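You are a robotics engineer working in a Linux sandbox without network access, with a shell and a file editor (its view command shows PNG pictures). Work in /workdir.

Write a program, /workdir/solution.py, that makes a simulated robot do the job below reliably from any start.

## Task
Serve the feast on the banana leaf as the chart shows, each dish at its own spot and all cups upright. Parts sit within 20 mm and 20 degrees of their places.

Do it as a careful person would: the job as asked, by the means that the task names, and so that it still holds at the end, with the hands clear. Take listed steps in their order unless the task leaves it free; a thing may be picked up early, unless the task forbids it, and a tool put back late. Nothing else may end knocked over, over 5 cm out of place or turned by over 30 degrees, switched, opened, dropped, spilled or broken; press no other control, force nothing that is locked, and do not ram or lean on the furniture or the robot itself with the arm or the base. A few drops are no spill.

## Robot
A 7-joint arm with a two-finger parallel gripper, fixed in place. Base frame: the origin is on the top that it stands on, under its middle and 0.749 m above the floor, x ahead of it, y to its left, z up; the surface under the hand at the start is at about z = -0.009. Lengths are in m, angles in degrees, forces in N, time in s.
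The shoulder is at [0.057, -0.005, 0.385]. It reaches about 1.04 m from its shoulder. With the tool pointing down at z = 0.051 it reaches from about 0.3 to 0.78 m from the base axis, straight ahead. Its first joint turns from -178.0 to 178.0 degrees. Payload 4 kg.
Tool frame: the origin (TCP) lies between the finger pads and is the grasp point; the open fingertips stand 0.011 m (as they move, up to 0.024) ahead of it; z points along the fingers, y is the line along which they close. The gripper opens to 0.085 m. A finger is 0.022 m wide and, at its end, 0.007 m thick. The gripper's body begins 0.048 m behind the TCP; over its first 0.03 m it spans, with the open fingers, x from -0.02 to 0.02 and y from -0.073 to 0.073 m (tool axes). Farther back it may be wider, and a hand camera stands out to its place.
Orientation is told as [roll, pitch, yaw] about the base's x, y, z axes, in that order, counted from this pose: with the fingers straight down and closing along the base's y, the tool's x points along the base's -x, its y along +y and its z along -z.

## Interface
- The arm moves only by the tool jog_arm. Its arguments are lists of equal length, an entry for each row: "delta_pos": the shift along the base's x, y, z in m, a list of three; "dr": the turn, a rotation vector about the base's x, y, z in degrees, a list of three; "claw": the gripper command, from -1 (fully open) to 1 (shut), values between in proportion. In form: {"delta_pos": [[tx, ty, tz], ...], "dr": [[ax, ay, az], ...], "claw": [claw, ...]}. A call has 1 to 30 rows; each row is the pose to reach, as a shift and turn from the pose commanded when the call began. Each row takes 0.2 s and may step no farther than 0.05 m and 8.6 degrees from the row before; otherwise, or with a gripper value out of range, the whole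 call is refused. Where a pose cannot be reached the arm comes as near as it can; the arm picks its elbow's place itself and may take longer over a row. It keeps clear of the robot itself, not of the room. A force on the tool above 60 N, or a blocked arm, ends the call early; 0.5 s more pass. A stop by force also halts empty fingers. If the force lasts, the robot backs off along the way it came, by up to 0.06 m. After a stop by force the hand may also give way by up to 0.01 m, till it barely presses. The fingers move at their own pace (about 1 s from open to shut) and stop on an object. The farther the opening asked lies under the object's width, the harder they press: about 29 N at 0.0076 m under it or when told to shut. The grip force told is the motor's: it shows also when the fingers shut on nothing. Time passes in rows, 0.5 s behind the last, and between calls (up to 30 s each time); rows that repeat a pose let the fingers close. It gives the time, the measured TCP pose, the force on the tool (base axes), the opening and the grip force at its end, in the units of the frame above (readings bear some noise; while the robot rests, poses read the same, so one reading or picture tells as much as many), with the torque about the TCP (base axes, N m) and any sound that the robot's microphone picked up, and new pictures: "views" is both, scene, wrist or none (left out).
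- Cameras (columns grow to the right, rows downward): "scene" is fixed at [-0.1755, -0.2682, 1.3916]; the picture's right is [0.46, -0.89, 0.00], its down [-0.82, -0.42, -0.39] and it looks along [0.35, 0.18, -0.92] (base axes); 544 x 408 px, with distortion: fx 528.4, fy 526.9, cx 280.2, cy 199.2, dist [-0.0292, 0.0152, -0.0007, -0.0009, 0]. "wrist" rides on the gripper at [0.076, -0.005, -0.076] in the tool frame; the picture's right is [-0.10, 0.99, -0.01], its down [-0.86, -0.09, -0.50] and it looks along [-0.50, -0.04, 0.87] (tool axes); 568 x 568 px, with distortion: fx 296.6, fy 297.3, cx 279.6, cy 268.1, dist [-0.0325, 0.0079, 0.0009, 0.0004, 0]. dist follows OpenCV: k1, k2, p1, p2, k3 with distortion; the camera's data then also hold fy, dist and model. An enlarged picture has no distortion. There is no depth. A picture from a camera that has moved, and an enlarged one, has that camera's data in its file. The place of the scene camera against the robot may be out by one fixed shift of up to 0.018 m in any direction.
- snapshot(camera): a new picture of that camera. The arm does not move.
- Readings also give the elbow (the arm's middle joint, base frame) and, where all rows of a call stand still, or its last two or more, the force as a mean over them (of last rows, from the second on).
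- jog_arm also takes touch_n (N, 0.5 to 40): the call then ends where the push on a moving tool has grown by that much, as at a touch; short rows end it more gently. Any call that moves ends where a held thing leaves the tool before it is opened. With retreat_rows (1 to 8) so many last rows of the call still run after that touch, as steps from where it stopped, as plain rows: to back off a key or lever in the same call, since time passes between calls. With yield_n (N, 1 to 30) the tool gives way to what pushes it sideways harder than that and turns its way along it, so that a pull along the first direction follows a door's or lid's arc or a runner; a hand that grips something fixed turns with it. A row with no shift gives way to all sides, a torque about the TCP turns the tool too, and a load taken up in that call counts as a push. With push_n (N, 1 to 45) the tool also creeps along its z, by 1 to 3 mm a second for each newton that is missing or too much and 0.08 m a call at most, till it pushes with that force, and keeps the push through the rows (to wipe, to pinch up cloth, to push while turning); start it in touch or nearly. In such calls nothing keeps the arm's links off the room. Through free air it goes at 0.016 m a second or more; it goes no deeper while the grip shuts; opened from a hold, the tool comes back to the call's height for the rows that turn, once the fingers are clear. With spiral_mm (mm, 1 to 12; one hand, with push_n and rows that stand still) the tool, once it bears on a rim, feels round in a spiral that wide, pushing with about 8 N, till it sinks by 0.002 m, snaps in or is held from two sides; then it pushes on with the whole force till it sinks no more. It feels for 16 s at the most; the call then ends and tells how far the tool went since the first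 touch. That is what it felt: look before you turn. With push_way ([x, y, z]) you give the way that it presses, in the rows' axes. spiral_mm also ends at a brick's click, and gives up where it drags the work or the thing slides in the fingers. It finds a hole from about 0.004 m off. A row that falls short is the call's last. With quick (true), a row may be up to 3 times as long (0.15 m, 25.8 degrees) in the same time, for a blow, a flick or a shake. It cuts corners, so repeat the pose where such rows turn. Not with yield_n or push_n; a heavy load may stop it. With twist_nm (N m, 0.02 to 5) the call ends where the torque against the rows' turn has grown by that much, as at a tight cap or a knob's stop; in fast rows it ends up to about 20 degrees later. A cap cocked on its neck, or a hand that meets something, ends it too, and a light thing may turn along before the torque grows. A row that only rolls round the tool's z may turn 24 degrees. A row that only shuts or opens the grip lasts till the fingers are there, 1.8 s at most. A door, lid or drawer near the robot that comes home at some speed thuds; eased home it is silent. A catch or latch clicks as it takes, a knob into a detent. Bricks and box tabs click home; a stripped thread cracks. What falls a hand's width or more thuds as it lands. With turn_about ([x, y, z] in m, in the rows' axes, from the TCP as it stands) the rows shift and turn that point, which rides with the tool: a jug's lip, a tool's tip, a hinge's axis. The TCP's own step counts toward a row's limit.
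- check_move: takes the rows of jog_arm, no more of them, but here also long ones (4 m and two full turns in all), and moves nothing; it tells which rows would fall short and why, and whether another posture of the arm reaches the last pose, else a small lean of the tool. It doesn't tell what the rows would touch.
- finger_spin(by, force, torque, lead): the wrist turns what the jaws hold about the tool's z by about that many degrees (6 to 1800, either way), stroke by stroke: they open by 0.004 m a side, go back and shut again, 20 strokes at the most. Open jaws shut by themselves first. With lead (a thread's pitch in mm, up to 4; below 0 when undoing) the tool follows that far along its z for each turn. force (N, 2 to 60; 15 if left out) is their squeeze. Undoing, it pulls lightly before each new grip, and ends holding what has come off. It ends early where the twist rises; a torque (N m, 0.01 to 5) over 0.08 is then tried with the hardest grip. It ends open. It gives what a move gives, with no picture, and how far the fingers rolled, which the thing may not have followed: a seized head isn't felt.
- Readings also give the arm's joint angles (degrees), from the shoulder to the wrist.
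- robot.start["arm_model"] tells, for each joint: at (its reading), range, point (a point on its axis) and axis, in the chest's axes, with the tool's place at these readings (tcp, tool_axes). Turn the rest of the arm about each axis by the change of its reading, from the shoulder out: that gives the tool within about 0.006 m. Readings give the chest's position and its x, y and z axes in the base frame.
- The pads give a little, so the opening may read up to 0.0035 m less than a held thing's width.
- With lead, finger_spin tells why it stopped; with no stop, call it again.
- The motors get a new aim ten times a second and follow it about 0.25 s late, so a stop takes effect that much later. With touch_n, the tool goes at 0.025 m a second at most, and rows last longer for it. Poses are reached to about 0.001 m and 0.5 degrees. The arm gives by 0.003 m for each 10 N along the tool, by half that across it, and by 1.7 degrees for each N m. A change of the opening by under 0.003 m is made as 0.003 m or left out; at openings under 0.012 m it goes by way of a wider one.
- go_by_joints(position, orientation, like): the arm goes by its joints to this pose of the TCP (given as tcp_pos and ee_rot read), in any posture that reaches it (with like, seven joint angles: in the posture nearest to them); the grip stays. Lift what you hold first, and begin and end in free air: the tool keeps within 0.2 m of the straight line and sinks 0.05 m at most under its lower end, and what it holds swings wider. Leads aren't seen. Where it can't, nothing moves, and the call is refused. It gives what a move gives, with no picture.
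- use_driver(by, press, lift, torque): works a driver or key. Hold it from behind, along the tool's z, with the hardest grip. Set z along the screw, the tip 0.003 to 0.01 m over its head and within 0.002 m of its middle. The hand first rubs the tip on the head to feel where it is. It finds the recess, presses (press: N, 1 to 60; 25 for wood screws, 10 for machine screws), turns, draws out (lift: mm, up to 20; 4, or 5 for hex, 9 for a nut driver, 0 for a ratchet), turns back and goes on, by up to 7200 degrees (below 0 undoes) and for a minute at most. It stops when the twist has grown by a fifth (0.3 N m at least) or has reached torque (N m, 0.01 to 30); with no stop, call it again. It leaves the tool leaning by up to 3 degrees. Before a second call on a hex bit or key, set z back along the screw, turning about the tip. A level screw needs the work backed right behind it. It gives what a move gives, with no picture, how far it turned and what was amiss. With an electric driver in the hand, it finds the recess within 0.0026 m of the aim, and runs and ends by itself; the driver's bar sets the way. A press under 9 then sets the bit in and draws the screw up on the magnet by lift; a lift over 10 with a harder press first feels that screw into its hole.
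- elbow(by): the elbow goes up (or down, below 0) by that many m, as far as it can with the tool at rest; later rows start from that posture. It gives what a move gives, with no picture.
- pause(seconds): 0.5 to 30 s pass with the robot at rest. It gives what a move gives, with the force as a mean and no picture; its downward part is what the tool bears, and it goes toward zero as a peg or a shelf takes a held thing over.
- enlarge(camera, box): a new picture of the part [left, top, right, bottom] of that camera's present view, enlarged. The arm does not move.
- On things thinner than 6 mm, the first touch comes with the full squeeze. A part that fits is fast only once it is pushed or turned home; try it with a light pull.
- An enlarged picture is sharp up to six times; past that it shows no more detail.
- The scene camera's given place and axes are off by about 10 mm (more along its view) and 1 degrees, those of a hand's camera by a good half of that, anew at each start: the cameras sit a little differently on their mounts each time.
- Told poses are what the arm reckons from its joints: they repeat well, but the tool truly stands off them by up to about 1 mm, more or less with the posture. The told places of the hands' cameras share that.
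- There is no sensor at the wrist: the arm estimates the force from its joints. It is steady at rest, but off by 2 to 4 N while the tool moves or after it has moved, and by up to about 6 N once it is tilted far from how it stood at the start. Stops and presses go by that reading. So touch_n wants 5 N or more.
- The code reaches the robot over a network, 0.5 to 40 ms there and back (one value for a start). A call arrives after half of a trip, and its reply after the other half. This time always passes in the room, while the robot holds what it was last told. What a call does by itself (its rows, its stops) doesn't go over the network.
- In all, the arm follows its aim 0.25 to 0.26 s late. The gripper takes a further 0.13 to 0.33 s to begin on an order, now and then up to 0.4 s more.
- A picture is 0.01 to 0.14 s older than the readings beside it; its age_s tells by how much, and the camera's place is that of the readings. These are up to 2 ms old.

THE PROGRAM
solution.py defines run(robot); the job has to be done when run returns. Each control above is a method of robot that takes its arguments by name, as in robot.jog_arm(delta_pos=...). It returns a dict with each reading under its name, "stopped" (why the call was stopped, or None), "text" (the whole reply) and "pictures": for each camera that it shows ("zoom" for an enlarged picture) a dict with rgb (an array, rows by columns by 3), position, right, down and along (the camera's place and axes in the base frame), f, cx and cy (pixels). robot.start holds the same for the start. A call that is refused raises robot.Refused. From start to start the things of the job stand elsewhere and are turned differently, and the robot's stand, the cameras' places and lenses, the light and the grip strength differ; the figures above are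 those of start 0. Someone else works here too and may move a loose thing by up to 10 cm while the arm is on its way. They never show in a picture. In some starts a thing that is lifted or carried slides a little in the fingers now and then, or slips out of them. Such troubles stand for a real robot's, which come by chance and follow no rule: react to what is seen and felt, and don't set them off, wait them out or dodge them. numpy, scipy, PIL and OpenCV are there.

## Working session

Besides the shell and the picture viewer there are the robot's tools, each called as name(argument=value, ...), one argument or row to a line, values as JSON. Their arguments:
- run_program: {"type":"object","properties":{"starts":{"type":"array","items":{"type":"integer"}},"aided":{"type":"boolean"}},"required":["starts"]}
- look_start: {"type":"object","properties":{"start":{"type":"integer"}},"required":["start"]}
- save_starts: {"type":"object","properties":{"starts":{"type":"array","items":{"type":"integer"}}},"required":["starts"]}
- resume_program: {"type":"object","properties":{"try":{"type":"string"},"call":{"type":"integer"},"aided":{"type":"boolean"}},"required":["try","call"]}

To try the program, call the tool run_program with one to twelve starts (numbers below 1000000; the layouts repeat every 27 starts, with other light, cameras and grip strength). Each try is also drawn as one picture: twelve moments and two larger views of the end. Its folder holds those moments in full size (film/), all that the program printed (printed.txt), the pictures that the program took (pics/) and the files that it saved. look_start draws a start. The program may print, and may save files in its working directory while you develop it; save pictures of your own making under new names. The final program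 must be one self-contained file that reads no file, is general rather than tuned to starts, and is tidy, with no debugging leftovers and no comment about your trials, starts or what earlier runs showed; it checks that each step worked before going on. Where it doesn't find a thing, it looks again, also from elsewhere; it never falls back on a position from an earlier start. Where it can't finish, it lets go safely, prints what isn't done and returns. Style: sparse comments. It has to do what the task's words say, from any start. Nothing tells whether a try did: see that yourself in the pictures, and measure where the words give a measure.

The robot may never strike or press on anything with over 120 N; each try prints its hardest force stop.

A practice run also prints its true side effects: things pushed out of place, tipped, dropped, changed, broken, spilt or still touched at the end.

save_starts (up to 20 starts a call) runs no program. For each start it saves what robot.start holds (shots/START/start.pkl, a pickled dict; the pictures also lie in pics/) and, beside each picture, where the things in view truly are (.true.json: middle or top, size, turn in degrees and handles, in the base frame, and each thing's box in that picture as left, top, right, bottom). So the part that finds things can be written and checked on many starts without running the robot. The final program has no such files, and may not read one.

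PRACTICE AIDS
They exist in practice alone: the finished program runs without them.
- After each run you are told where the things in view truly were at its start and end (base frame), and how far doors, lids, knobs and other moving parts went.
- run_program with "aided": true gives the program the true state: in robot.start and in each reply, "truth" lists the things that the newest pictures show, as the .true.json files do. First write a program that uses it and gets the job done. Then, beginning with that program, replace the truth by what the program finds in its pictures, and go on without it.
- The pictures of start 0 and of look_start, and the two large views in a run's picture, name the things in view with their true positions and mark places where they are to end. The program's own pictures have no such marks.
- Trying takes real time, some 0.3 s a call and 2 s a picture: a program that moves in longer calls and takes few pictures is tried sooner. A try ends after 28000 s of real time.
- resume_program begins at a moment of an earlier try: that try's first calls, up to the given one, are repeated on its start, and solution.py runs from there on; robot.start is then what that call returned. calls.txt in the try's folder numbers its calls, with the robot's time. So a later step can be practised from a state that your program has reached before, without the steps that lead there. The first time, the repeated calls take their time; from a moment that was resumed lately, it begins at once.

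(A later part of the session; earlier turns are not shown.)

```bash
cd /workdir && cat src/40_dishes.py
```

```text
# ---------------------------------------------------------------- the dishes

# Form; the grip force that holds it, in N; its size for a leaf of usual length, in mm.
SHAPES = {'cup': ('cup', 3, 50.4, 50.4, 29.8), 'small cup': ('cup', 3, 36.6, 36.6, 23.9),
          'tumbler': ('cup', 3, 46.6, 46.6, 55.8), 'mound': ('dome', 0.8, 55.8, 55.8, 36.7),
          'pappadam': ('ball', 0.6, 57.7, 57.7, 19.0), 'fritter': ('ball', 0.4, 39.7, 39.7, 27.9),
          'chunk': ('cube', 3, 19.8, 19.8, 17.9), 'banana': ('spindle', 0.4, 79.2, 26.8, 26.6)}

# Name, shape, and the tones of the icon and of the food, against white paper.
MENU = [('thoran', 'cup', (0.03, 0.02, -0.1), (-0.06, -0.07, -0.17)),
        ('curd', 'cup', (0.1, 0.1, 0.11), (0.05, 0.06, 0.06)),
        ('beet', 'cup', (-0.06, -0.96, -0.44), (-0.05, -0.86, -0.34)),
        ('avial', 'cup', (0.0, -0.1, -0.99), (-0.14, -0.22, -0.86)),
        ('beans', 'cup', (-1.12, -0.79, -1.11), (-1.07, -0.73, -1.14)),
        ('pumpkin', 'cup', (-0.07, -0.59, -1.23), (-0.18, -0.71, -1.15)),
        ('ginger', 'small cup', (-0.93, -1.1, -1.09), (-0.81, -1.01, -1.04)),
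        ('mango', 'small cup', (-0.15, -1.03, -1.06), (-0.25, -1.1, -1.19)),
        ('lime', 'small cup', (-0.08, -0.21, -1.18), (-0.13, -0.31, -1.11)),
        ('jaggery payasam', 'tumbler', (-0.65, -0.99, -1.19), (-0.49, -0.83, -1.08)),
        ('milk payasam', 'tumbler', (0.0, -0.03, -0.06), (-0.07, -0.15, -0.18)),
        ('rice', 'mound', (-0.05, -0.11, -0.16), (-0.02, -0.11, -0.14)),
        ('rice', 'mound', (-0.05, -0.11, -0.16), (-0.02, -0.11, -0.14)),
        ('pappadam', 'pappadam', (-0.02, -0.15, -0.63), (-0.05, -0.19, -0.61)),
        ('fritter', 'fritter', (-0.79, -1.09, -1.21), (-0.7, -1.04, -1.19)),
        ('chunk', 'chunk', (-0.1, -0.34, -0.78), (-0.08, -0.28, -0.65)),
        ('chunk', 'chunk', (-0.1, -0.34, -0.78), (-0.08, -0.28, -0.65)),
        ('banana', 'banana', (0.02, -0.08, -1.07), (-0.12, -0.23, -1.02))]

# The two pale curries differ most in that one has red and green bits in it.
GARNISHED = {'thoran': 1, 'curd': -1}

UPRIGHT, LYING, ASKEW = (0,), (90,), (0, 20, 38, 54, 68, 88, 105, 130, 155, 180)


class Shape:
    """A convex body round its middle, as points on its surface."""

    def __init__(self, form, grip, size):
        self.form, self.grip, self.half = form, grip, np.array(size) / 2
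        self.radius, self.width = self.half[0], 2 * self.half[1]
        self.is_cup, self.is_soft = form == 'cup', form not in ('cup', 'cube')
        self.flattest = 0.9 if form == 'cube' else 1.15  # how far from plumb the fingers may come to it
        self.period = {'cube': np.pi / 2, 'spindle': 2 * np.pi}.get(form, 0)
        ring = heading(np.arange(36) * np.pi / 18)
        sphere = np.vstack([np.cos(a) * ring + np.sin(a) * Z for a in np.linspace(-1.5, 1.5, 15)])
        self.rim = None
        if form == 'cup':
            points = np.vstack([ring + Z, 0.96 * ring - 0.67 * Z, 0.81 * ring - Z])
            self.rim = ring * (self.radius - 0.0011) + self.half * Z
            self.foot = points[-len(ring):] * self.half
        elif form == 'dome':
            points = np.maximum(sphere * (1, 1, 1.35) - 0.35 * Z, -1)
        elif form == 'cube':
            points = np.sign(sphere.round(6)) * 0.75 + 0.25 * sphere
            self.rim = (points * (0.96, 0.96, 0) + 0.92 * Z) * self.half
        elif form == 'spindle':
            x = sphere[:, 2:]
            points = sphere[:, ::-1] * (1 - 0.12 * x * (Y + Z)) + (0.6 * x ** 2 - 0.2) * Y
        else:
            points = sphere
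        self.points = points * self.half
        self.footprint = np.sqrt(cv2.contourArea(cv2.convexHull(self.points[:, :2].astype(np.float32))) / np.pi)

    def distance(self, frame, points):
        x, y, z = np.moveaxis(abs((points - pos(frame)) @ rot(frame)), -1, 0)
        length, width, height = self.half
        if self.form == 'cube':
            return outside(x - length, y - width, z - height)
        return outside(np.hypot(np.maximum(x - length + width, 0), y) - width, z - height)

    def under(self, axes):
        """How far the body reaches down from its middle."""
        return -(axes[..., 2, :] @ self.points.T).min(-1)

    def postures(self, tilts):
        """The ways in which the body may stand at these tilts that look different."""
        most = {'cube': 20, 'spindle': 20, 'ball': 90}.get(self.form, 180)
        level = np.arange(0, np.clip(self.period, 0.1, np.pi) - 0.01, np.pi / 8)
        return np.array([about(Z, way) @ about(Y, np.radians(tilt)) for tilt in np.unique(np.minimum(tilts, most))
                         for way in (np.arange(24) * np.pi / 12 if tilt % 180 else level)])

    def plain(self, axes):
        """The points that give the plainest edge: steel walls mirror what they stand on."""
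        if self.rim is None or -0.93 < axes[2, 2] < 0.6:
            return self.points
        return self.rim if axes[2, 2] > 0 else self.foot

    def outline(self, frame, view, count=36):
        """Points of the body along its plain edge in the view, with their normals in the picture."""
        face = facing(frame, view)
        bodies = [self.plain(frame) if abs(face) > 0.4 else self.points]
        if self.is_cup and bodies[0] is self.points and abs(face) > 0.25:
            bodies.append(self.rim if face > 0 else self.foot)
        return [np.vstack(part) for part in zip(*(round_hull(view.project(apply(frame, body)), count, body)
                                                  for body in bodies))]


def is_lying(frame):
    return frame[2, 2] < 0.6


def facing(frame, view):
    return unit(view.eye - pos(frame)) @ frame[:3, 2]


def spin_spread(shape, frame):
    return 0.5 if shape.period or is_lying(frame) else 1e-6


def doubled(normals):
    x, y = normals.T
    return np.c_[x * x - y * y, 2 * x * y]


def tone_gap(a, b):
    """Difference in colour, with little weight on brightness."""
    gap = np.subtract(a, b)
    return norm(gap - 0.8 * gap.mean(-1, keepdims=True))


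def edge_profiles(shape, frame, views, offsets, bands=(0,)):
    """Edge strength across the outline, and how the outline moves as the body shifts and turns."""
    strengths, slopes = [], []
    for view in views:
        body, normals = shape.outline(frame, view)
        points = apply(frame, body)
        pixels = view.project(points)
        slope = np.stack([dot(view.project(points + 1e-4 * axis) - pixels, normals) for axis in np.eye(3)], -1)
        across = normals * norm(slope)[:, None] / 1e-4
        edges = np.mean([lookup(view.edges, pixels[:, None] + across[:, None] * (offsets + band)[:, None])
                         for band in bands], 0)
        seen = view.sees(points)
        strengths.append(dot(edges, doubled(normals)[:, None])[seen] * len(bands) ** 0.6)
        slopes.append(np.c_[unit(slope), np.cross(points - pos(frame), unit(slope))][seen])
    return np.vstack(strengths), np.vstack(slopes)


def fit_body(shape, guess, views, spread, axes=np.eye(3)):
    """The pose whose outline lies on edges in the views, and how well it does.

    The spread says how far the guess may be out: shifts along the axes, then turns about them.
    """
    def frame_at(x):
        change = basis @ x
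        return pose(pos(guess) + change[:3], turn(change[3:]) @ rot(guess))

    basis = np.kron(np.eye(2), axes) * spread
    bands = (-0.0011, 0.0011) if shape.is_cup and not is_lying(guess) else (0,)
    offsets = np.linspace(-0.012, 0.012, 61)
    strength, slope = edge_profiles(shape, guess, views, offsets, bands)
    if len(slope) < 10:
        return guess, 0.0
    grid = np.array(list(product(*(np.linspace(-1, 1, 9) * min(2, 0.008 / s) for s in spread[:3]))))
    cells = np.clip(np.searchsorted(offsets, slope @ basis[:, :3] @ grid.T), 0, len(offsets) - 1)
    merit = np.take_along_axis(cv2.blur(strength, (5, 1)), cells, 1).mean(0)
    if merit.max() < 0.1:
        return guess, 0.0
    x = np.r_[grid[np.argmax(merit - 0.005 * dot(grid, grid))], 0, 0, 0]
    for reach in (0.005, 0.004, 0.003, 0.002, 0.0015, 0.0015):
        offsets = np.linspace(-1.5, 1.5, 31) * reach
        strength, slope = edge_profiles(shape, frame_at(x), views, offsets, bands)
        if len(slope) < 10:
            return guess, 0.0
        strength = strength * np.exp(-0.5 * (offsets / reach) ** 2)
        found, slope, step = offsets[strength.argmax(1)], slope @ basis, np.zeros(6)
        for _ in range(3):
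            weight = 30 / len(slope) * np.clip(strength.max(1), 0, 0.7) / (0.001 ** 2 + (found - slope @ step) ** 2)
            step = np.linalg.solve(slope.T * weight @ slope + np.eye(6), slope.T @ (weight * found) - x)
        x += step
    strength, _ = edge_profiles(shape, frame_at(x), views, np.linspace(-0.0012, 0.0012, 7))
    return frame_at(x), np.minimum(strength.max(1) / 0.7, 1).sum() / max(len(strength), 18) - 0.015 * x @ x


@dataclass(eq=False)
class Sighting:
    shape: Shape
    frame: np.ndarray
    merit: float
    tone: np.ndarray = None
    garnish: float = 0.0  # from -1 (plain) to 1


def best_first(sightings):
    return sorted(sightings, key=lambda sighting: -sighting.merit)


def apart(sightings, count):
    """The first so many sightings that are not at the same place."""
    kept = []
    for sighting in sightings:
        if len(kept) < count and all(norm(pos(sighting.frame) - pos(other.frame)) > 0.014 for other in kept):
            kept.append(sighting)
    return kept


def shapes_of(dishes):
    return list(dict.fromkeys(dish.shape for dish in dishes))


@dataclass(eq=False)
class Dish:
    name: str
    shape: Shape
    tone: tuple
    goal: np.ndarray
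    frame: np.ndarray = None
    lost: bool = True
    parking: np.ndarray = None
    tries: int = 0
    searches: int = 0

    @property
    def bottom(self):
        return pos(self.frame)[2] - self.shape.under(rot(self.frame))

    @property
    def parked(self):
        return self.parking is not None and norm(pos(self.frame) - self.parking) < 0.03

    def colour_gap(self, tone):
        """How far the tone is from this food's, allowing for glare and for a vivid camera."""
        colour, change = np.exp(self.tone), np.linspace(0, 0.6, 13)[:, None]
        glaring, vivid = colour + change, colour + 0.8 * change * (colour - colour.mean())
        return np.min(tone_gap(np.log([glaring, vivid]), tone) + 0.15 * change.T)

    def likeness(self, sighting):
        if sighting.shape is not self.shape:
            return 0.0
        colour = 0.2 - 0.1 * is_lying(sighting.frame) if sighting.tone is None else self.colour_gap(sighting.tone)
        garnish = max(0, -GARNISHED.get(self.name, 0) * sighting.garnish)
        return sighting.merit - 0.5 * colour - 2 * colour ** 2 - 0.07 * garnish

    def claim(self, sighting):
        """The likeness, less the more the dish would have to have moved or turned over."""
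        moved = 0 if self.frame is None else norm(pos(sighting.frame) - pos(self.frame))
        return (self.likeness(sighting) - 0.2 * moved + 0.12 * min(sighting.frame[2, 2], 0)
                - (not self.lost) * (0.12 + (moved > 0.13)))

    def is_served(self, distance=0.008, angle=np.radians(11)):
        if self.lost or self.frame[2, 2] < np.cos(angle) or norm((pos(self.frame) - pos(self.goal))[:2]) > distance:
            return False
        period = self.shape.period
        spin = bearing(self.frame[:3, 0]) - bearing(self.goal[:3, 0])
        return not period or abs((spin + period / 2) % period - period / 2) < angle


def lay_out(icons, room):
    """The dishes, each with the place on the leaf that its icon has on the chart."""
    def unlike(icon, name, shape, tone):
        ratios = (icon.radius * room.scale / (shape.footprint + blur), icon.slimness * shape.half[1] / shape.half[0],
                  icon.letters / len(name.split()[0]))
        is_pale = min(tone) > -0.3
        return tone_gap(icon.tone, tone) + abs(np.log(ratios)) @ (2, 1, 0.4 * is_pale)

    shapes = {key: Shape(form, grip, np.multiply(size, room.scale / 1000))
              for key, (form, grip, *size) in SHAPES.items()}
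    if len(icons) < len(MENU):
        raise Trouble('the chart shows too few dishes')
    blur = max(0, np.median([icon.radius * room.scale for icon in icons[:len(MENU)]])
               - np.median([shapes[key].footprint for _, key, *_ in MENU]))
    misfit = np.array([[unlike(icon, name, shapes[key], tone) for icon in icons] for name, key, tone, _ in MENU])
    rows, columns = linear_sum_assignment(misfit)
    note('chart misfit', misfit[rows, columns].max(), MENU[misfit[rows, columns].argmax()][0], min((misfit[a, columns[b]] + misfit[b, columns[a]] - misfit[a, columns[a]] - misfit[b, columns[b]], MENU[a][0], MENU[b][0]) for a, b in combinations(rows, 2) if MENU[a][0] != MENU[b][0]), blur)  # DEV
    if misfit[rows, columns].max() > 0.7:
        raise Trouble('the chart could not be read')
    return [Dish(name, shapes[key], tone,
                 room.leaf @ pose(pos(icons[k].frame) * room.scale + shapes[key].half * Z, rot(icons[k].frame)))
            for (name, key, _, tone), k in zip(MENU, columns)]


def spacing(a, b):
    """The gap between two bodies as seen from above; below zero where they overlap."""
    shadow = apply(b.frame, np.vstack([b.shape.points[::5], 0 * Z]))
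    shadow[:, 2] = pos(a.frame)[2]
    return min(a.shape.distance(a.frame, shadow).min(),
               b.shape.distance(at_height(b.frame, shadow[0, 2]), pos(a.frame)))


class Finder:
    """Finds and follows the dishes that rest on the leaf, the board or the table."""

    def __init__(self, room, white, dishes):
        self.room, self.white, self.dishes = room, white, dishes

    @property
    def known(self):
        return [dish for dish in self.dishes if not dish.lost]

    def blot(self, views, wholly):
        """Take the known dishes, or their edges alone, out of the views."""
        for dish, view in product(self.known, views):
            if (pos(dish.frame) - view.eye) @ view.frame[:3, 2] > 0.05:
                view.cover(apply(dish.frame, dish.shape.points if wholly else dish.shape.plain(dish.frame)), 2, wholly)

    def resting(self, shape, place, axes):
        """The poses in which the body may rest here; at the board's edge it may lean."""
        room = self.room
        beyond = room.off_board(place)
        if not -0.007 < beyond < shape.radius + 0.007:
            return [at_height(pose(place, axes), room.ground(place) + shape.under(axes))]
        outward = unit(room.off_board(place + 0.001 * np.eye(3)) - beyond)
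        leans = about(np.cross(Z, outward), np.radians(np.arange(28))) @ axes
        points = shape.points @ leans.swapaxes(1, 2)
        heights = [(-points[..., 2] - BOARD_THICK * (beyond + points @ outward > slack)).max(1)
                   for slack in (0, -0.007, 0.007)]
        return [at_height(pose(place, leans[each.argmin()]), room.level - LEAF_THICK + each.min())
                for each in heights]

    def best_views(self, views, point):
        sights = np.array([view.eye for view in views]) - point
        worth = unit(sights)[:, 2] ** 2 / norm(sights) * (unit(sights)[:, 2] > 0.5)
        ranked = [k for k in np.argsort(-worth)[:9] if worth[k] and views[k].sees(point[None])[0]
                  and not self.room.hides(views[k].eye, point[None])[0]]
        return [views[k] for k in ranked[:5]]

    def looks(self, shape, frame, views):
        """The food's tone and how much garnish it has; no tone if it lies in shade or is out of sight."""
        tones, mottles = [], []
        for view in views:
            body = shape.rim if shape.is_cup else shape.outline(frame, view)[0]
            inner = body.mean(0) + np.linspace(0.2, 0.75, 5)[:, None, None] * (body - body.mean(0))
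            tone, seen = view.sample(apply(frame, inner))
            if seen.mean() > 0.2 and not (shape.is_cup and (is_lying(frame) or facing(frame, view) < 0.45)):
                tones.append(np.median(tone[seen], 0) - self.white)
                mottles.append(np.std(tone[seen] @ (1, -1, 0)))
        return (np.median(tones, 0), min(np.median(mottles) / 0.03 - 1, 1)) if tones else (None, 0.0)

    def examine(self, shape, guess, views, spread, axes=np.eye(3)):
        frame, merit = fit_body(shape, guess, views, spread, axes)
        return Sighting(shape, frame, merit, *self.looks(shape, frame, views))

    def examine_resting(self, shape, guess, views):
        height, tilt = (0.002, 0.08) if 0.6 < guess[2, 2] < 0.99 else (0.0012, 0.04)
        return self.examine(shape, guess, views, np.array([0.02, 0.02, height, tilt, tilt, spin_spread(shape, guess)]))

    def settled(self, shape, frame):
        """The pose set square on the ground, if it is nearly so; a round body gets a level y axis."""
        if is_lying(frame) and not shape.period:
            return pose(pos(frame), about(Z, bearing(frame[:3, 2])) @ about(Y, np.arccos(max(frame[2, 2], -1))))
        height = self.room.ground(pos(frame)) + shape.half[2]
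        flat = at_height(pose(pos(frame), about(Z, bearing(frame[:3, 0]))), height)
        distance, angle = gap_between(frame, flat)
        return flat if distance < 0.003 and angle < 0.1 else frame

    def hints(self, view, shapes, tilts):
        """Places in one view where the edges look like one of the shapes from above."""
        room = self.room
        height = view.eye[2] - room.level - 0.02
        reach = height + 0.05
        sheet = Sheet(pose(view.eye - height * Z), (-reach,) * 2, (reach,) * 2, max(height / 230, 0.001))
        tone, seen = view.sample(sheet.points)
        edges = cv2.GaussianBlur(edge_field(tone) * seen[..., None], (0, 0), 1.0)
        tone = cv2.blur(tone, (7, 7)) - self.white
        for shape in shapes:
            postures = shape.postures(tilts)[::2 if tilts is ASKEW else 1]
            edge = np.mean([shape.under(axes) + (shape.plain(axes) @ axes[2]).mean() for axes in postures])
            zoom = height / (height + 0.02 - edge)
            size = int(norm(shape.half) * zoom / sheet.step) + 2
            padded, merits = np.pad(edges, ((size, size), (size, size), (0, 0))), []
            for axes in postures:
                flat = (shape.plain(axes) @ axes.T)[:, :2] * zoom / sheet.step
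                cells, normals = round_hull(flat, 48, flat)
                kernel = np.zeros((2 * size + 1, 2 * size + 1, 2), np.float32)
                np.add.at(kernel, tuple((cells.T[::-1] + size).round().astype(int)), doubled(normals) / 48)
                merits.append(cv2.matchTemplate(padded, kernel, cv2.TM_CCORR))
            merit = np.max(merits, 0)
            peaks = (merit == cv2.dilate(merit, disc(8))) & (merit > 0.14) & seen
            places = view.eye + (sheet.points[peaks] - view.eye) / zoom
            frames = pose(places, postures[np.argmax([each[peaks] for each in merits], 0)])
            free = ((room.off_board(places) < 0.25) & (room.clearance(places) > 0.7 * shape.half[1])
                    & ~room.hides(view.eye, places))
            yield from (Sighting(shape, *row) for row in zip(frames[free], merit[peaks][free], tone[peaks][free]))

    def leads(self, wanted, views, tilts):
        self.blot(views, wholly=False)
        return best_first(hint for view in views if wanted for hint in self.hints(view, shapes_of(wanted), tilts))

    def search(self, wanted, views, tilts=UPRIGHT):
        """Bodies that rest on the ground and may be the wanted dishes."""
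        taken, sightings, tried = self.known, [], []
        for hint in self.leads(wanted, views, tilts):
            shape, place = hint.shape, pos(hint.frame)
            if tilts is UPRIGHT and min(dish.colour_gap(hint.tone) for dish in wanted if dish.shape is shape) > 0.3:
                continue
            earlier = [norm(pos(other.frame) - place) for other in tried if other.shape is shape]
            if len(earlier) > 40 or min(earlier, default=1) < 0.005 or any(spacing(t, hint) < -0.008 for t in taken):
                continue
            tried.append(hint)
            if chosen := self.best_views(views, place):
                ways = about(Z, np.array([0, np.pi] if tilts is LYING or shape.form == 'spindle' else [0]))
                best = best_first(self.examine_resting(shape, guess, chosen) for way in ways
                                  for guess in self.resting(shape, place, way @ rot(hint.frame)))[0]
                if min(self.room.clearance(apply(best.frame, shape.points)).min(),
                       *(spacing(dish, best) for dish in self.known), 0) < -0.006:
                    continue
                sightings.append(best)
                if len(chosen) > 2 and max(dish.likeness(best) for dish in wanted) > 0.87:
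                    taken.append(best)
        return best_first(sightings)

    def can_rest(self, body):
        """Tell whether the body touches the ground or a dish, and sinks into nothing."""
        points = apply(body.frame, np.vstack([body.shape.points, 0.5 * body.shape.points]))
        gaps = {dish: dish.shape.distance(dish.frame, points).min() for dish in self.dishes if dish.frame is not None}
        ground = min(self.room.ground_clearance(points).min(), self.room.clearance(points).min())
        return (min(ground, *gaps.values(), 1) < 0.004 and ground > -0.005
                and all(gaps[dish] > -0.7 * dish.shape.half.min() for dish in self.known))

    def scrutinize(self, shape, place, views):
        """Bodies of this shape close to the place, at any tilt and at any height."""
        across = np.linspace(-0.0125, 0.0125, 11)
        shifts = np.array(list(product(across, across, np.arange(0, 0.058, 0.007))))
        fields = [cv2.GaussianBlur(view.edges * view.clear[..., None], (0, 0), 1.5) for view in views]
        guesses = []
        for axes in shape.postures(ASKEW):
            frame = at_height(pose(place, axes), self.room.ground(place) + shape.under(axes))
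            merit = -shifts[:, 2]
            for view, edges in zip(views, fields):
                body, normals = shape.outline(frame, view, 20)
                strength = lookup(edges, view.project((apply(frame, body) + shifts[:, None]).astype(np.float32)))
                merit = merit + dot(strength, doubled(normals)).mean(1) / len(views)
            guesses.append(Sighting(shape, shifted(frame, shifts[merit.argmax()]), merit.max()))
        spread = np.array([0.02, 0.02, 0.02, 0.3, 0.3, 0.3])
        sightings = (self.examine(shape, guess.frame, views, spread) for guess in best_first(guesses)[:16])
        return list(filter(self.can_rest, sightings))

    def strays(self, dish, views):
        """Bodies that may be the dish, if it has tipped over or has come to rest on another."""
        sightings = []
        for lead in apart(self.search([dish], views, LYING), 2) + apart(self.leads([dish], views, ASKEW), 5):
            chosen = self.best_views(views, pos(lead.frame))
            if len(chosen) > 1:
                sightings += self.scrutinize(dish.shape, pos(lead.frame), chosen)
        return apart(sorted(sightings, key=dish.claim, reverse=True), 3)

    def identify(self, wanted, sightings, least=0.6):
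        """Give each wanted dish the body that is most like it; return those that got one."""
        groups = []
        for sighting in best_first(sightings):
            group = next((group for group in groups if spacing(group[0], sighting) < -0.005), [])
            groups += [] if group else [group]
            group.append(sighting)
        if not groups:
            return []
        best = [[max(group, key=dish.likeness) for group in groups] for dish in wanted]
        gain = np.array([[dish.claim(sighting) - least for sighting in row] for dish, row in zip(wanted, best)])
        found = []
        for i, j in zip(*linear_sum_assignment(np.maximum(gain, 0), maximize=True)):
            if gain[i, j] > 0:
                note('found', wanted[i].name, pos(best[i][j].frame), round(best[i][j].merit, 2), round(gain[i, j], 2), best[i][j].frame[:3, 2].round(2))  # DEV
                wanted[i].frame, wanted[i].lost = self.settled(wanted[i].shape, best[i][j].frame), False
                found.append(wanted[i])
        return found

    def tell_face(self, dish, view):
        """A chunk is a little lower than wide: from straight above, one on its side looks oblong."""
        shape, axes = dish.shape, rot(dish.frame)
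        offsets = np.linspace(-0.003, 0.003, 61)
        strength, slope = edge_profiles(shape, dish.frame, [view], offsets)
        outward = unit(slope[:, :3] * (1, 1, 0)) @ axes
        length, width = (sum(offsets[strength[outward @ side > 0.95].sum(0).argmax()] for side in (axis, -axis))
                         for axis in (X, Y))
        note('face', round(length, 4), round(width, 4), unit(view.eye - pos(dish.frame)))  # DEV
        if 0.6 < abs(length - width) / (shape.width - 2 * shape.half[2]) < 1.6:
            sides = axes @ about(Z, (length > width) * np.pi / 2 + np.array([0, np.pi])) @ about(Y, np.pi / 2)
            freer = np.argmin(sides[:, :, 2] @ rot(self.room.leaf) @ (X + Y))
            dish.frame = self.resting(shape, pos(dish.frame), sides[freer])[0]

    def in_sight(self, dish, view, steep):
        sight = unit(view.eye - pos(dish.frame))
        if sight[2] < steep or (sight @ dish.frame[:3, 2] < steep - 0.08 and not is_lying(dish.frame)):
            return False
        points = apply(dish.frame, dish.shape.outline(dish.frame, view, 16)[0])
        free = view.sees(points) & ~self.room.hides(view.eye, points)
        ray = points + np.linspace(0.01, 0.08, 8)[:, None, None] * sight
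        for other in self.dishes:
            if other is not dish and not other.lost:
                free &= other.shape.distance(other.frame, ray).min(0) > 0
        return free.mean() > 0.74

    def confirm(self, dish, view, leeway=0.0):
        """Tell whether the dish stands where it is thought to, or plainly within the leeway; mend its place."""
        spread = np.array([0.01, 0.01, 1e-6, 1e-6, 1e-6, spin_spread(dish.shape, dish.frame)])
        sighting = self.examine(dish.shape, dish.frame, [view], spread)
        moved, likeness = norm(pos(sighting.frame) - pos(dish.frame)), dish.likeness(sighting)
        if dish.likeness(sighting) < 0.5 or moved > 0.004: note('check', dish.name, round(sighting.merit, 2), round(dish.likeness(sighting), 2), round(moved, 4), (view.eye - pos(dish.frame)).round(2))  # DEV
        if moved > 0.007 + leeway * (likeness > 0.6) or likeness < (0.25 if is_lying(dish.frame) else 0.4):
            return False
        sight = view.eye - pos(dish.frame)
        if sighting.merit > 0.7 and unit(sight)[2] > 0.8 and norm(sight) < 0.33:
            dish.frame = sighting.frame
        return True

    def update(self, view, focus=None):
        """Check the dishes against a new view: those that have moved count as lost."""
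        shown = [dish for dish in self.dishes
                 if not dish.lost and self.in_sight(dish, view, 0.5 if dish is focus else 0.72)]
        for dish in shown:
            dish.lost = not self.confirm(dish, view)
        near = [dish for dish in self.dishes if (dish.lost or dish not in shown) and dish is not focus
                and dish.frame is not None and norm((pos(dish.frame) - view.eye)[:2]) < view.eye[2] + 0.1]
        self.blot([view], wholly=True)
        for dish in self.identify(near, self.search(near, [view])):
            dish.lost = True
```

```bash
cd /workdir && cat src/65_plan.py; grep -n "room\." src/50_arm.py src/60_travel.py
```

```text
# ---------------------------------------------------------------- planning a dish's way

TILTS = np.radians((0, 15, -15, 30, -30, 45, -45, -55, -65, 70, 90, -90, 110, -110, 125, -125, 140, -140))
PICK_PLAY, PLACE_PLAY, TIGHT_PLAY = 0.012, 0.007, 0.005
STRIDE, LANES = 0.018, 0.012 * np.arange(-11, 12)


def hold_on(shape, tilts):
    """The tool's poses against a carrier: a frame that looks down through the middle of the dish."""
    waist = shape.half[2] * (0.65 if shape.form == 'dome' else 1)
    slope = np.clip(abs(tilts), 1e-6, 1)
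    depth = waist - 0.0035
    inset = np.clip((depth - 0.005 * np.cos(slope)) / np.sin(slope), 0.004, 0.011)
    bite = np.minimum((depth - inset * np.sin(slope)) / np.cos(slope), 0.01)
    contact = np.c_[np.sign(tilts) * (0.011 - inset), 0 * bite, tip_ahead(shape.width) - bite]
    return pose((shape.half[2] - waist) * Z, about(Y, -tilts)) @ pose(-contact)


def dish_gap(frames, points, bodies):
    """How near the points that ride with each frame come to the bodies."""
    placed = apply(frames.astype(np.float32), points.astype(np.float32))
    gaps = np.ones(placed.shape[:-1], np.float32)
    low = placed[..., 2] < max((pos(frame)[2] + shape.half[2] for shape, frame in bodies), default=0) + 0.02
    near = placed[low]
    for shape, frame in bodies if len(near) else ():
        if norm(pos(frame) - np.clip(pos(frame), near.min(0), near.max(0))) < shape.radius + 0.03:
            gaps[low] = np.minimum(gaps[low], shape.distance(frame.astype(np.float32), near))
    return gaps.min(-1)


class Station:
    """The grips by which the hand can come to a dish in a given pose, and leave with it."""

    def __init__(self, pilot, shape, frame, play):
        self.shape, self.frame = shape, frame
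        self.opening = min(shape.width + play * (1 + shape.is_cup * is_lying(frame)), FULL_OPEN)
        self.hand = hand_points(self.opening, 0.005)
        self.hull = hand_points(self.opening, 0.012)
        self.load = shape.points[::1 if shape.is_cup else 5] @ DOWN
        step = min(shape.period, np.pi) or np.pi / 12
        self.spin, self.tilt = np.array(list(product(np.arange(0, 6.28, step), TILTS))).T
        self.carrier = frame @ pose(0 * Z, about(Z, self.spin) @ DOWN)
        self.tool = self.carrier @ hold_on(shape, self.tilt)
        slope = np.arccos(np.clip(-self.tool[:, 2, 2], -1, 1))
        self.cost = np.where(slope < shape.flattest, 0.5 * slope + 1.2 * slope ** 2, np.inf)
        self.cost += 4 * is_lying(frame) * abs(self.tool[:, 2, 1])
        self.mind_ground(pilot.room)
        self.up = np.tile(Z, (len(slope), 1))
        self.rise = pilot.room.level + TALLEST + 0.02 - apply(self.tool, self.hull)[..., 2].min(1)
        self.mind_room(pilot)
        self.mind_arm(pilot)

    @property
    def usable(self):
        return np.flatnonzero(np.isfinite(self.cost))

    def hover(self, k):
        return shifted(self.tool[k], self.up[k] * self.rise[k, None])

    def lane(self, k):
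        """Poses of the tool and of the carrier on the way up."""
        lift = np.array([0, 0.12, 0.28, 0.5, 0.75, 1])[:, None] * (self.up[k] * self.rise[k, None])[:, None]
        return shifted(self.tool[k, None], lift), shifted(self.carrier[k, None], lift)

    def mind_ground(self, room):
        """Take the dish higher up where the board is in the fingers' way."""
        k = self.usable
        lifts = np.arange(0, min(self.shape.half[2] + (-0.002 if self.shape.is_soft else 0.003), 0.011), 0.0015)
        points, slack = apply(self.tool[k], self.hand), 0.05 * np.minimum(self.hand[:, 2], 0)
        low = (points[..., 2] < room.level + 0.02).any(0) | (slack == 0)
        gaps = np.array([(room.ground_clearance(points[:, low] + lift * Z) + slack[low]).min(1) for lift in lifts])
        costs = tightness(gaps, 0.0025, 0.001) + 150 * lifts[:, None]
        if self.frame[2, 2] > (0.6 if self.shape.form == 'cube' else -0.9):
            costs[1:, self.tilt[k] != 0] = np.inf
        self.cost[k] += costs.min(0)
        self.tool[k] = shifted(self.tool[k], lifts[costs.argmin(0), None] * Z)
        self.hold = np.linalg.inv(self.carrier) @ self.tool

    def mind_room(self, pilot):
        """Choose how steeply each grip leaves: from under the robot's plate it has to back out."""
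        k = self.usable
        lean = self.tool[k, :3, 2] / self.tool[k, 2:3, 2] - Z
        slants, costs = np.array([0, 1, 2]), []
        for slant in slants:
            self.up[k] = Z + slant * lean
            tools, carriers = self.lane(k)
            gap = np.minimum(pilot.fixed_gap(apply(tools, self.hull)).min((1, 2)),
                             body_clearance(apply(carriers[:, 1:], self.load)).min((1, 2)))
            costs.append(tightness(gap, 0.016, 0.003) + 0.2 * slant)
        self.up[k] = Z + slants[np.argmin(costs, 0), None] * lean
        self.cost[k] += np.min(costs, 0)

    def mind_arm(self, pilot):
        self.cost[~within_reach(self.tool)] = np.inf
        k = self.usable
        if len(k):
            postures, real = pilot.arm.kinematics.postures(self.hover(k))
            effort = np.full(real.shape, np.inf)
            ways = self.lane(k)[0][np.nonzero(real)[0]][:, [5, 3, 0]]
            effort[real] = pilot.arm.kinematics.rehearse(postures[real], ways, pilot.room)[0]
            self.cost[k] += effort.min(1)

    def gaps(self, bodies, k):
        """How near the hand comes to the bodies with these grips, or the dish on a slanting way."""
        gaps = dish_gap(self.tool[k], self.hand, bodies)
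        slanting = norm(self.up[k, :2]) > 0.01
        if slanting.any():
            tools, carriers = self.lane(k[slanting])
            load = dish_gap(carriers, self.load, bodies)
            gaps[slanting] = np.minimum(dish_gap(tools, self.hand, bodies),
                                        load + np.maximum(0, 0.006 - load[:, :1])).min(1)
        return gaps

    def costs(self, bodies):
        costs, k = self.cost.copy(), self.usable
        costs[k] += narrowness(self.gaps(bodies, k))
        return costs


def narrowness(gaps):
    return tightness(gaps, 0.006, 0.001) + 0.1 * tightness(gaps, 0.02, 0)


class Spots:
    """The stations at the dishes' places on the leaf, and how served dishes hinder them."""

    def __init__(self, pilot, dishes):
        self.dishes = dishes
        self.stations = {dish: Station(pilot, dish.shape, dish.goal, PLACE_PLAY) for dish in dishes}
        self.costs = [np.array([station.costs([(other.shape, other.goal)] * (other is not dish)) for other in dishes])
                      for dish, station in self.stations.items()]

    def hardship(self, served):
        """The cost of the hardest spot, if the dishes other than these follow in the best order."""
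        present = np.ones(len(self.dishes), bool)
        left = {k for k, dish in enumerate(self.dishes) if dish not in served}
        worst = 0.0
        while left:
            cost, last = min((self.costs[k][present].max(0).min(), k) for k in left)
            worst = max(worst, cost)
            left.remove(last)
            present[last] = False
        return worst


@dataclass
class Route:
    """One way to take a dish from one station to another: a grip at each, and the way between."""
    source: Station
    take: int
    target: Station
    give: int
    way: np.ndarray

    @property
    def end(self):
        return self.target.carrier[self.give] @ self.source.hold[self.take]


def pairings(source, target, bodies):
    """Pairs of grips that hold the dish alike, with their costs: good ones first, but varied."""
    costs = source.costs(bodies)[:, None] + target.costs(bodies)
    costs += 0.08 * abs(to_polar(source.carrier)[:, 5:] - to_polar(target.carrier)[:, 5])
    costs[source.tilt[:, None] != target.tilt] = np.inf
    if source.shape.form == 'spindle':
        costs[source.spin[:, None] != target.spin] = np.inf
    rank, pairs = costs.copy(), []
    while len(pairs) < 60 and np.isfinite(rank).any():
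        i, j = np.unravel_index(rank.argmin(), rank.shape)
        pairs.append((i, j, costs[i, j]))
        rank[i] += 0.15
        rank[:, j] += 0.15
        rank[i, j] = np.inf
    return pairs


def thread(costs):
    """The cheapest lane for each row of a table of costs, starting and ending in the middle one."""
    swerve = abs(LANES[:, None] - LANES)
    length = np.where(swerve < 1.5 * STRIDE, STRIDE + 0.4 * swerve ** 2 / STRIDE, np.inf)
    track, choices = [len(LANES) // 2], []
    total = np.where(LANES == 0, 0, np.inf)
    for row in costs[:0:-1]:
        options = total + length * row
        total = options.min(1)
        choices.append(options.argmin(1))
    for choice in choices[::-1]:
        track.append(choice[track[-1]])
    return np.arange(len(track)), track


def carry(pilot, source, i, target, j, bodies, caution):
    """The cost and the way from over one station to over the other: low, and round the dishes rather than over."""
    room, best = pilot.room, (np.inf, None)
    lead = pose(0 * Z, rot(source.hold[i])) if is_lying(source.frame) else np.eye(4)
    for height in (0.02, 0.05, 0.075, 0.13):
        if best[0] < 10 * height:
            break
        first, last = (shifted(end.carrier[k], end.up[k] * (room.level + height - pos(end.frame)[2]
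                                                            + end.shape.under(rot(end.frame))))
                       for end, k in ((source, i), (target, j)))
        direct = joined(first[None], arc(first @ lead, last @ lead, STRIDE) @ lead.T)
        carriers = shifted(direct[:, None], np.outer(LANES, unit(np.cross(Z, pos(last) - pos(first)))))
        tools = carriers @ source.hold[i]
        points = np.concatenate([apply(tools, source.hull), apply(carriers, source.load)], -2, dtype=np.float32)
        fixed = pilot.fixed_gap(points).min(-1)
        loose = np.min([dish_gap(tools, source.hull, bodies), dish_gap(carriers, source.load, bodies),
                        points[..., 2].min(-1) - room.level], 0)
        costs = (crowding(fixed, fixed[:, len(LANES) // 2], 0.025) + tightness(loose, 0.016, 0.008)
                 + np.where(within_reach(tools), 0, np.inf))
        beside = np.min([shape.distance(frame, pos(at_height(carriers, pos(frame)[2]))) for shape, frame in bodies], 0)
        risk = (np.clip(0.5 + (source.shape.radius - beside) / 0.02, 0, 1)
                + np.clip(room.off_board(pos(carriers)) / 0.06 + 0.3, 0, 1))
        track = thread(1 + 10 * np.minimum(costs, 1000) + caution * risk)
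        cost = 10 * height + costs[track].max() + 0.005 * caution * risk[track].sum()
        best = min(best, (cost, tools[track]), key=lambda option: option[0])
    return best


def set_out(pilot, source, target, bodies):
    """Plan the whole way of a dish and bring the hand over it; give the route, or None."""
    pairs = pairings(source, target, bodies)
    for batch, caution in ((pairs[:6], 8), (pairs[:24], 0), (pairs[24:], 0)):
        routes, costs, tails = [], [], []
        for i, j, cost in batch:
            effort, way = carry(pilot, source, i, target, j, bodies, caution)
            route = Route(source, i, target, j, way)
            if np.isfinite(effort) and dish_gap(route.end, target.hand, bodies) > 0.001:
                routes.append(route)
                costs.append(cost + effort)
                tails.append(joined(line(source.hover(i), source.tool[i]), line(source.tool[i], way[0]), way,
                                    line(way[-1], target.tool[j]), line(target.tool[j], target.hover(j))))
        if routes:
            steps = np.arange(max(map(len, tails)))
            chosen = pilot.travel(source.hover([route.take for route in routes]), np.array(costs),
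                                  np.array([tail.take(steps, 0, mode='clip') for tail in tails]), source.opening)
            if chosen is not None:
                note('route', round(costs[chosen], 2), 'best', round(pairs[0][2], 2), 'tilt', round(np.degrees(source.tilt[routes[chosen].take])), 'z', pos(routes[chosen].way)[:, 2].max().round(3), 'gaps', source.gaps(bodies, np.array([routes[chosen].take])), target.gaps(bodies, np.array([routes[chosen].give])))  # DEV
                return routes[chosen]
    return None


src/50_arm.py:69:                             np.minimum(body_clearance(lower), room.clearance(lower)).min(0)) - 0.048
src/50_arm.py:73:                    + 3 * np.maximum(0, swivel - 0.35) + 20 * room.stray(lower).max(0))
src/60_travel.py:16:        return np.minimum(self.room.clearance(points), body_clearance(points))
src/60_travel.py:20:        return np.minimum(self.fixed_gap(points), points[..., 2] - self.room.level - TALLEST).min(-1)
```

```bash
cd /workdir && sed -n 128,146p runs/044_start829/calls.txt | tr '\n' ';'; cat > solution.py <<'E'
def run(robot):
    s = robot.start
    print({k: s[k] for k in ('t', 'tcp_pos', 'ee_rot', 'ft_force', 'gripper_width', 'gripper_force', 'stopped')})
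    r = robot.snapshot(camera='wrist')
    print([t for t in r.get('truth', []) if 'bean' in t['name']])
E
```

```text
128 355.4 s jog_arm;129 358.9 s jog_arm;130 362.3 s jog_arm;131 363.6 s jog_arm;132 365.3 s jog_arm;133 366.1 s jog_arm;134 374.8 s jog_arm;135 375.5 s jog_arm;136 376.7 s jog_arm;137 381.0 s jog_arm;138 382.1 s jog_arm;139 383.1 s jog_arm;140 386.8 s jog_arm;141 387.8 s jog_arm;142 388.9 s jog_arm;143 389.6 s jog_arm;144 390.8 s jog_arm;145 392.1 s jog_arm;146 392.9 s jog_arm;
```

resume_program(
  try="044_start829",
  call=139,
  aided=true,
)

```text
start 829: the program ran to its end; ended at 383 s after 1 calls; force stops 0; side effects: sadya beans is still touched; picture: runs/046_start829/film.png
truly, at the start (base frame, m): thoran cup middle [0.421, 0.083, 0.021], turned -179.0 degrees; curd relish cup middle [0.532, 0.06, 0.02], turned 66.0 degrees; beetroot relish cup middle [0.288, -0.342, 0.022], turned 157.0 degrees; avial cup middle [0.065, -0.245, 0.02], turned 49.0 degrees; fried bean cup middle [0.042, -0.313, 0.02], turned -30.0 degrees; pumpkin curry cup middle [0.607, 0.103, 0.02], turned -50.0 degrees; ginger pickle cup middle [0.141, -0.356, 0.017], turned 21.0 degrees; mango pickle cup middle [0.192, -0.215, 0.019], turned -83.0 degrees; lime pickle cup middle [0.443, 0.286, 0.017], turned -9.0 degrees; jaggery payasam tumbler middle [0.519, -0.017, 0.034], turned -36.0 degrees; milk payasam tumbler middle [-0.025, -0.277, 0.033], turned 76.0 degrees; red rice mound middle [0.423, 0.23, 0.024], turned 176.0 degrees; red rice mound middle [0.498, 0.175, 0.024], turned 63.0 degrees; small pappadam middle [0.185, -0.489, 0.015], turned -172.0 degrees; rice fritter middle [0.716, 0.164, 0.008], turned 172.0 degrees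; jaggery banana chunk middle [0.624, 0.157, 0.014], turned -50.0 degrees
truly, at the end (base frame, m): thoran cup middle [0.334, -0.261, 0.022], turned 131.0 degrees; curd relish cup middle [0.416, -0.159, 0.022], turned 88.0 degrees; beetroot relish cup middle [0.375, -0.211, 0.022], turned 177.0 degrees; avial cup middle [0.292, -0.313, 0.022], turned 10.0 degrees; fried bean cup middle [0.041, -0.313, 0.042], turned -30.0 degrees; pumpkin curry cup middle [0.607, 0.103, 0.02], turned -50.0 degrees; ginger pickle cup middle [0.475, -0.056, 0.019], turned 58.0 degrees; mango pickle cup middle [0.454, -0.113, 0.019], turned -29.0 degrees; lime pickle cup middle [0.41, -0.075, 0.019], turned -85.0 degrees; jaggery payasam tumbler middle [0.52, -0.017, 0.034], turned -36.0 degrees; milk payasam tumbler middle [-0.025, -0.277, 0.033], turned 76.0 degrees; red rice mound middle [0.423, 0.23, 0.024], turned 176.0 degrees; red rice mound middle [0.498, 0.175, 0.024], turned 63.0 degrees; rice fritter middle [0.716, 0.164, 0.008], turned 172.0 degrees; jaggery banana chunk middle [0.468, 0.0, 0.016], turned 49.0 degrees; jaggery banana chunk middle [0.012, -0.424, 0.014], turned -73.0 degrees
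{'t': 383.1, 'tcp_pos': [0.0408, -0.3135, 0.0524], 'ee_rot': [0.0, 0.3, 119.8], 'ft_force': [-0.7, -0.6, -0.2], 'gripper_width': 0.0493, 'gripper_force': 14.4, 'stopped': None}
[{'name': 'fried bean cup', 'centre': [0.041, -0.313, 0.042], 'size': [0.05, 0.05, 0.03], 'yaw': -30.0, 'tilt': 0, 'foot_top_z': [0.027, 0.057]}]
```

resume_program(
  try="044_start829",
  call=140,
  aided=true,
)

```text
start 829: the program ran to its end; ended at 387 s after 1 calls; force stops 0; side effects: sadya beans is still touched; picture: runs/047_start829/film.png
truly, at the start (base frame, m): thoran cup middle [0.421, 0.083, 0.021], turned -179.0 degrees; curd relish cup middle [0.532, 0.06, 0.02], turned 66.0 degrees; beetroot relish cup middle [0.288, -0.342, 0.022], turned 157.0 degrees; avial cup middle [0.065, -0.245, 0.02], turned 49.0 degrees; fried bean cup middle [0.042, -0.313, 0.02], turned -30.0 degrees; pumpkin curry cup middle [0.607, 0.103, 0.02], turned -50.0 degrees; ginger pickle cup middle [0.141, -0.356, 0.017], turned 21.0 degrees; mango pickle cup middle [0.192, -0.215, 0.019], turned -83.0 degrees; lime pickle cup middle [0.443, 0.286, 0.017], turned -9.0 degrees; jaggery payasam tumbler middle [0.519, -0.017, 0.034], turned -36.0 degrees; milk payasam tumbler middle [-0.025, -0.277, 0.033], turned 76.0 degrees; red rice mound middle [0.423, 0.23, 0.024], turned 176.0 degrees; red rice mound middle [0.498, 0.175, 0.024], turned 63.0 degrees; small pappadam middle [0.185, -0.489, 0.015], turned -172.0 degrees; rice fritter middle [0.716, 0.164, 0.008], turned 172.0 degrees; jaggery banana chunk middle [0.624, 0.157, 0.014], turned -50.0 degrees
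truly, at the end (base frame, m): thoran cup middle [0.334, -0.261, 0.022], turned 131.0 degrees; curd relish cup middle [0.416, -0.159, 0.022], turned 88.0 degrees; beetroot relish cup middle [0.375, -0.211, 0.022], turned 177.0 degrees; avial cup middle [0.292, -0.313, 0.022], turned 10.0 degrees; fried bean cup middle [0.281, -0.22, 0.046], turned 24.0 degrees; pumpkin curry cup middle [0.607, 0.103, 0.02], turned -50.0 degrees; ginger pickle cup middle [0.475, -0.056, 0.019], turned 58.0 degrees; mango pickle cup middle [0.454, -0.113, 0.019], turned -29.0 degrees; lime pickle cup middle [0.41, -0.075, 0.019], turned -85.0 degrees; jaggery payasam tumbler middle [0.52, -0.017, 0.034], turned -36.0 degrees; milk payasam tumbler middle [-0.025, -0.277, 0.033], turned 76.0 degrees; red rice mound middle [0.423, 0.23, 0.024], turned 176.0 degrees; red rice mound middle [0.498, 0.175, 0.024], turned 63.0 degrees; small pappadam middle [0.185, -0.489, 0.015], turned -172.0 degrees; rice fritter middle [0.716, 0.164, 0.008], turned 172.0 degrees; jaggery banana chunk middle [0.468, 0.0, 0.016], turned 49.0 degrees
{'t': 386.8, 'tcp_pos': [0.2817, -0.2202, 0.0519], 'ee_rot': [0.1, -0.2, 170.6], 'ft_force': [0.0, -0.5, -0.5], 'gripper_width': 0.0487, 'gripper_force': 12.0, 'stopped': None}
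[{'name': 'fried bean cup', 'centre': [0.281, -0.22, 0.046], 'size': [0.05, 0.05, 0.03], 'yaw': 24.0, 'tilt': 0, 'foot_top_z': [0.031, 0.061]}]
```

```bash
cd /workdir && sed -n '/^class Arm/,$p' src/50_arm.py
```

```text
class Arm:
    """Sends the moves and keeps the latest readings."""

    def __init__(self, robot):
        self.robot = robot
        self.kinematics = Kinematics(robot.start)
        self.calibration = Calibration(self.kinematics)
        self.reading = robot.start
        self.asked = FULL_OPEN

    @property
    def tool(self):
        return told_tool(self.reading)

    @property
    def angles(self):
        return np.radians(self.reading['joint angles'])

    @property
    def opening(self):
        return self.reading['gripper_width']

    def rows(self, way):
        return dict(delta_pos=(pos(way) - pos(self.tool)).tolist(),
                    dr=np.degrees(turn_vector(rot(way) @ rot(self.tool).T)).tolist(),
                    claw=[float(1 - 2 * self.asked / FULL_OPEN)] * len(way))

    def arrived(self, goal):
        distance, angle = gap_between(self.tool, goal)
        return not self.reading['stopped'] and distance < 0.004 and angle < 0.03

    def follow(self, way, opening=None, **options):
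        """Go along the poses; tell whether the last one was reached."""
        if opening is not None:
            self.asked = np.clip(opening, 0, FULL_OPEN)
        way = joined(*(line(a, b, 0.048) for a, b in zip([self.tool, *way], way)))
        for part in np.array_split(way, -(-len(way) // 30)):
            self.reading = self.robot.jog_arm(**self.rows(part), **options)
            if not self.arrived(part[-1]):
                return False
        return True

    def move(self, goal, step=0.04, **options):
        return self.follow(line(self.tool, goal, step), **options)

    def grip(self, opening):
        """Set the opening; a step that is too small for the gripper goes by way of a wider one."""
        if 0 < self.asked - opening < 0.003:
            self.follow(self.tool[None], self.asked + 0.0036)
        self.follow(self.tool[None], opening)

    def squeeze(self):
        """The grip force; a faint one is the mean of several readings."""
        forces = [self.reading['gripper_force']]
        while max(forces) < 3 and len(forces) < (4 if max(forces) > 0.2 else 2):
            self.grip(self.asked)
            forces.append(self.reading['gripper_force'])
        return np.mean(forces)

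    def take_posture(self, goal, angles):
        told = Rotation.from_matrix(rot(goal) @ TOLD_ZERO).as_euler('xyz', degrees=True)
        try:
            self.reading = self.robot.go_by_joints(position=pos(goal).tolist(), orientation=told.tolist(),
                                                   like=np.degrees(angles).tolist())
        except self.robot.Refused:
            return False
        return self.arrived(goal)

    def look(self):
        self.reading = self.robot.jog_arm(**self.rows(self.tool[None]), views='wrist')
        return View(self.reading, self.calibration)
```

resume_program(
  try="044_start829",
  call=142,
  aided=true,
)

```text
start 829: the program ran to its end; ended at 390 s after 1 calls; force stops 0; side effects: sadya beans is still touched; picture: runs/048_start829/film.png
truly, at the start (base frame, m): thoran cup middle [0.421, 0.083, 0.021], turned -179.0 degrees; curd relish cup middle [0.532, 0.06, 0.02], turned 66.0 degrees; beetroot relish cup middle [0.288, -0.342, 0.022], turned 157.0 degrees; avial cup middle [0.065, -0.245, 0.02], turned 49.0 degrees; fried bean cup middle [0.042, -0.313, 0.02], turned -30.0 degrees; pumpkin curry cup middle [0.607, 0.103, 0.02], turned -50.0 degrees; ginger pickle cup middle [0.141, -0.356, 0.017], turned 21.0 degrees; mango pickle cup middle [0.192, -0.215, 0.019], turned -83.0 degrees; lime pickle cup middle [0.443, 0.286, 0.017], turned -9.0 degrees; jaggery payasam tumbler middle [0.519, -0.017, 0.034], turned -36.0 degrees; milk payasam tumbler middle [-0.025, -0.277, 0.033], turned 76.0 degrees; red rice mound middle [0.423, 0.23, 0.024], turned 176.0 degrees; red rice mound middle [0.498, 0.175, 0.024], turned 63.0 degrees; small pappadam middle [0.185, -0.489, 0.015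], turned -172.0 degrees; rice fritter middle [0.716, 0.164, 0.008], turned 172.0 degrees; jaggery banana chunk middle [0.624, 0.157, 0.014], turned -50.0 degrees
truly, at the end (base frame, m): thoran cup middle [0.334, -0.261, 0.022], turned 131.0 degrees; beetroot relish cup middle [0.375, -0.211, 0.022], turned 177.0 degrees; avial cup middle [0.292, -0.313, 0.022], turned 10.0 degrees; fried bean cup middle [0.28, -0.22, 0.022], turned 24.0 degrees; pumpkin curry cup middle [0.607, 0.103, 0.02], turned -50.0 degrees; ginger pickle cup middle [0.475, -0.056, 0.019], turned 58.0 degrees; mango pickle cup middle [0.454, -0.113, 0.019], turned -29.0 degrees; lime pickle cup middle [0.41, -0.075, 0.019], turned -85.0 degrees; jaggery payasam tumbler middle [0.52, -0.017, 0.034], turned -36.0 degrees; milk payasam tumbler middle [-0.025, -0.277, 0.033], turned 76.0 degrees; red rice mound middle [0.423, 0.23, 0.024], turned 176.0 degrees; red rice mound middle [0.498, 0.175, 0.024], turned 63.0 degrees; small pappadam middle [0.185, -0.489, 0.015], turned -172.0 degrees; rice fritter middle [0.716, 0.164, 0.008], turned 172.0 degrees; jaggery banana chunk middle [0.468, 0.0, 0.016], turned 49.0 degrees; jaggery banana chunk middle [0.012, -0.424, 0.014], turned -73.0 degrees
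{'t': 390.3, 'tcp_pos': [0.2808, -0.22, 0.0293], 'ee_rot': [-0.1, 0.3, 170.5], 'ft_force': [-0.9, -0.5, 0.6], 'gripper_width': 0.0487, 'gripper_force': 12.3, 'stopped': "stopped in row 3: the force on the tool changed by as much as was asked; the commanded pose now lies on the row's line, as far along as the tool got"}
[{'name': 'fried bean cup', 'centre': [0.28, -0.22, 0.022], 'size': [0.05, 0.05, 0.03], 'yaw': 24.0, 'tilt': 0, 'foot_top_z': [0.007, 0.037]}]
```

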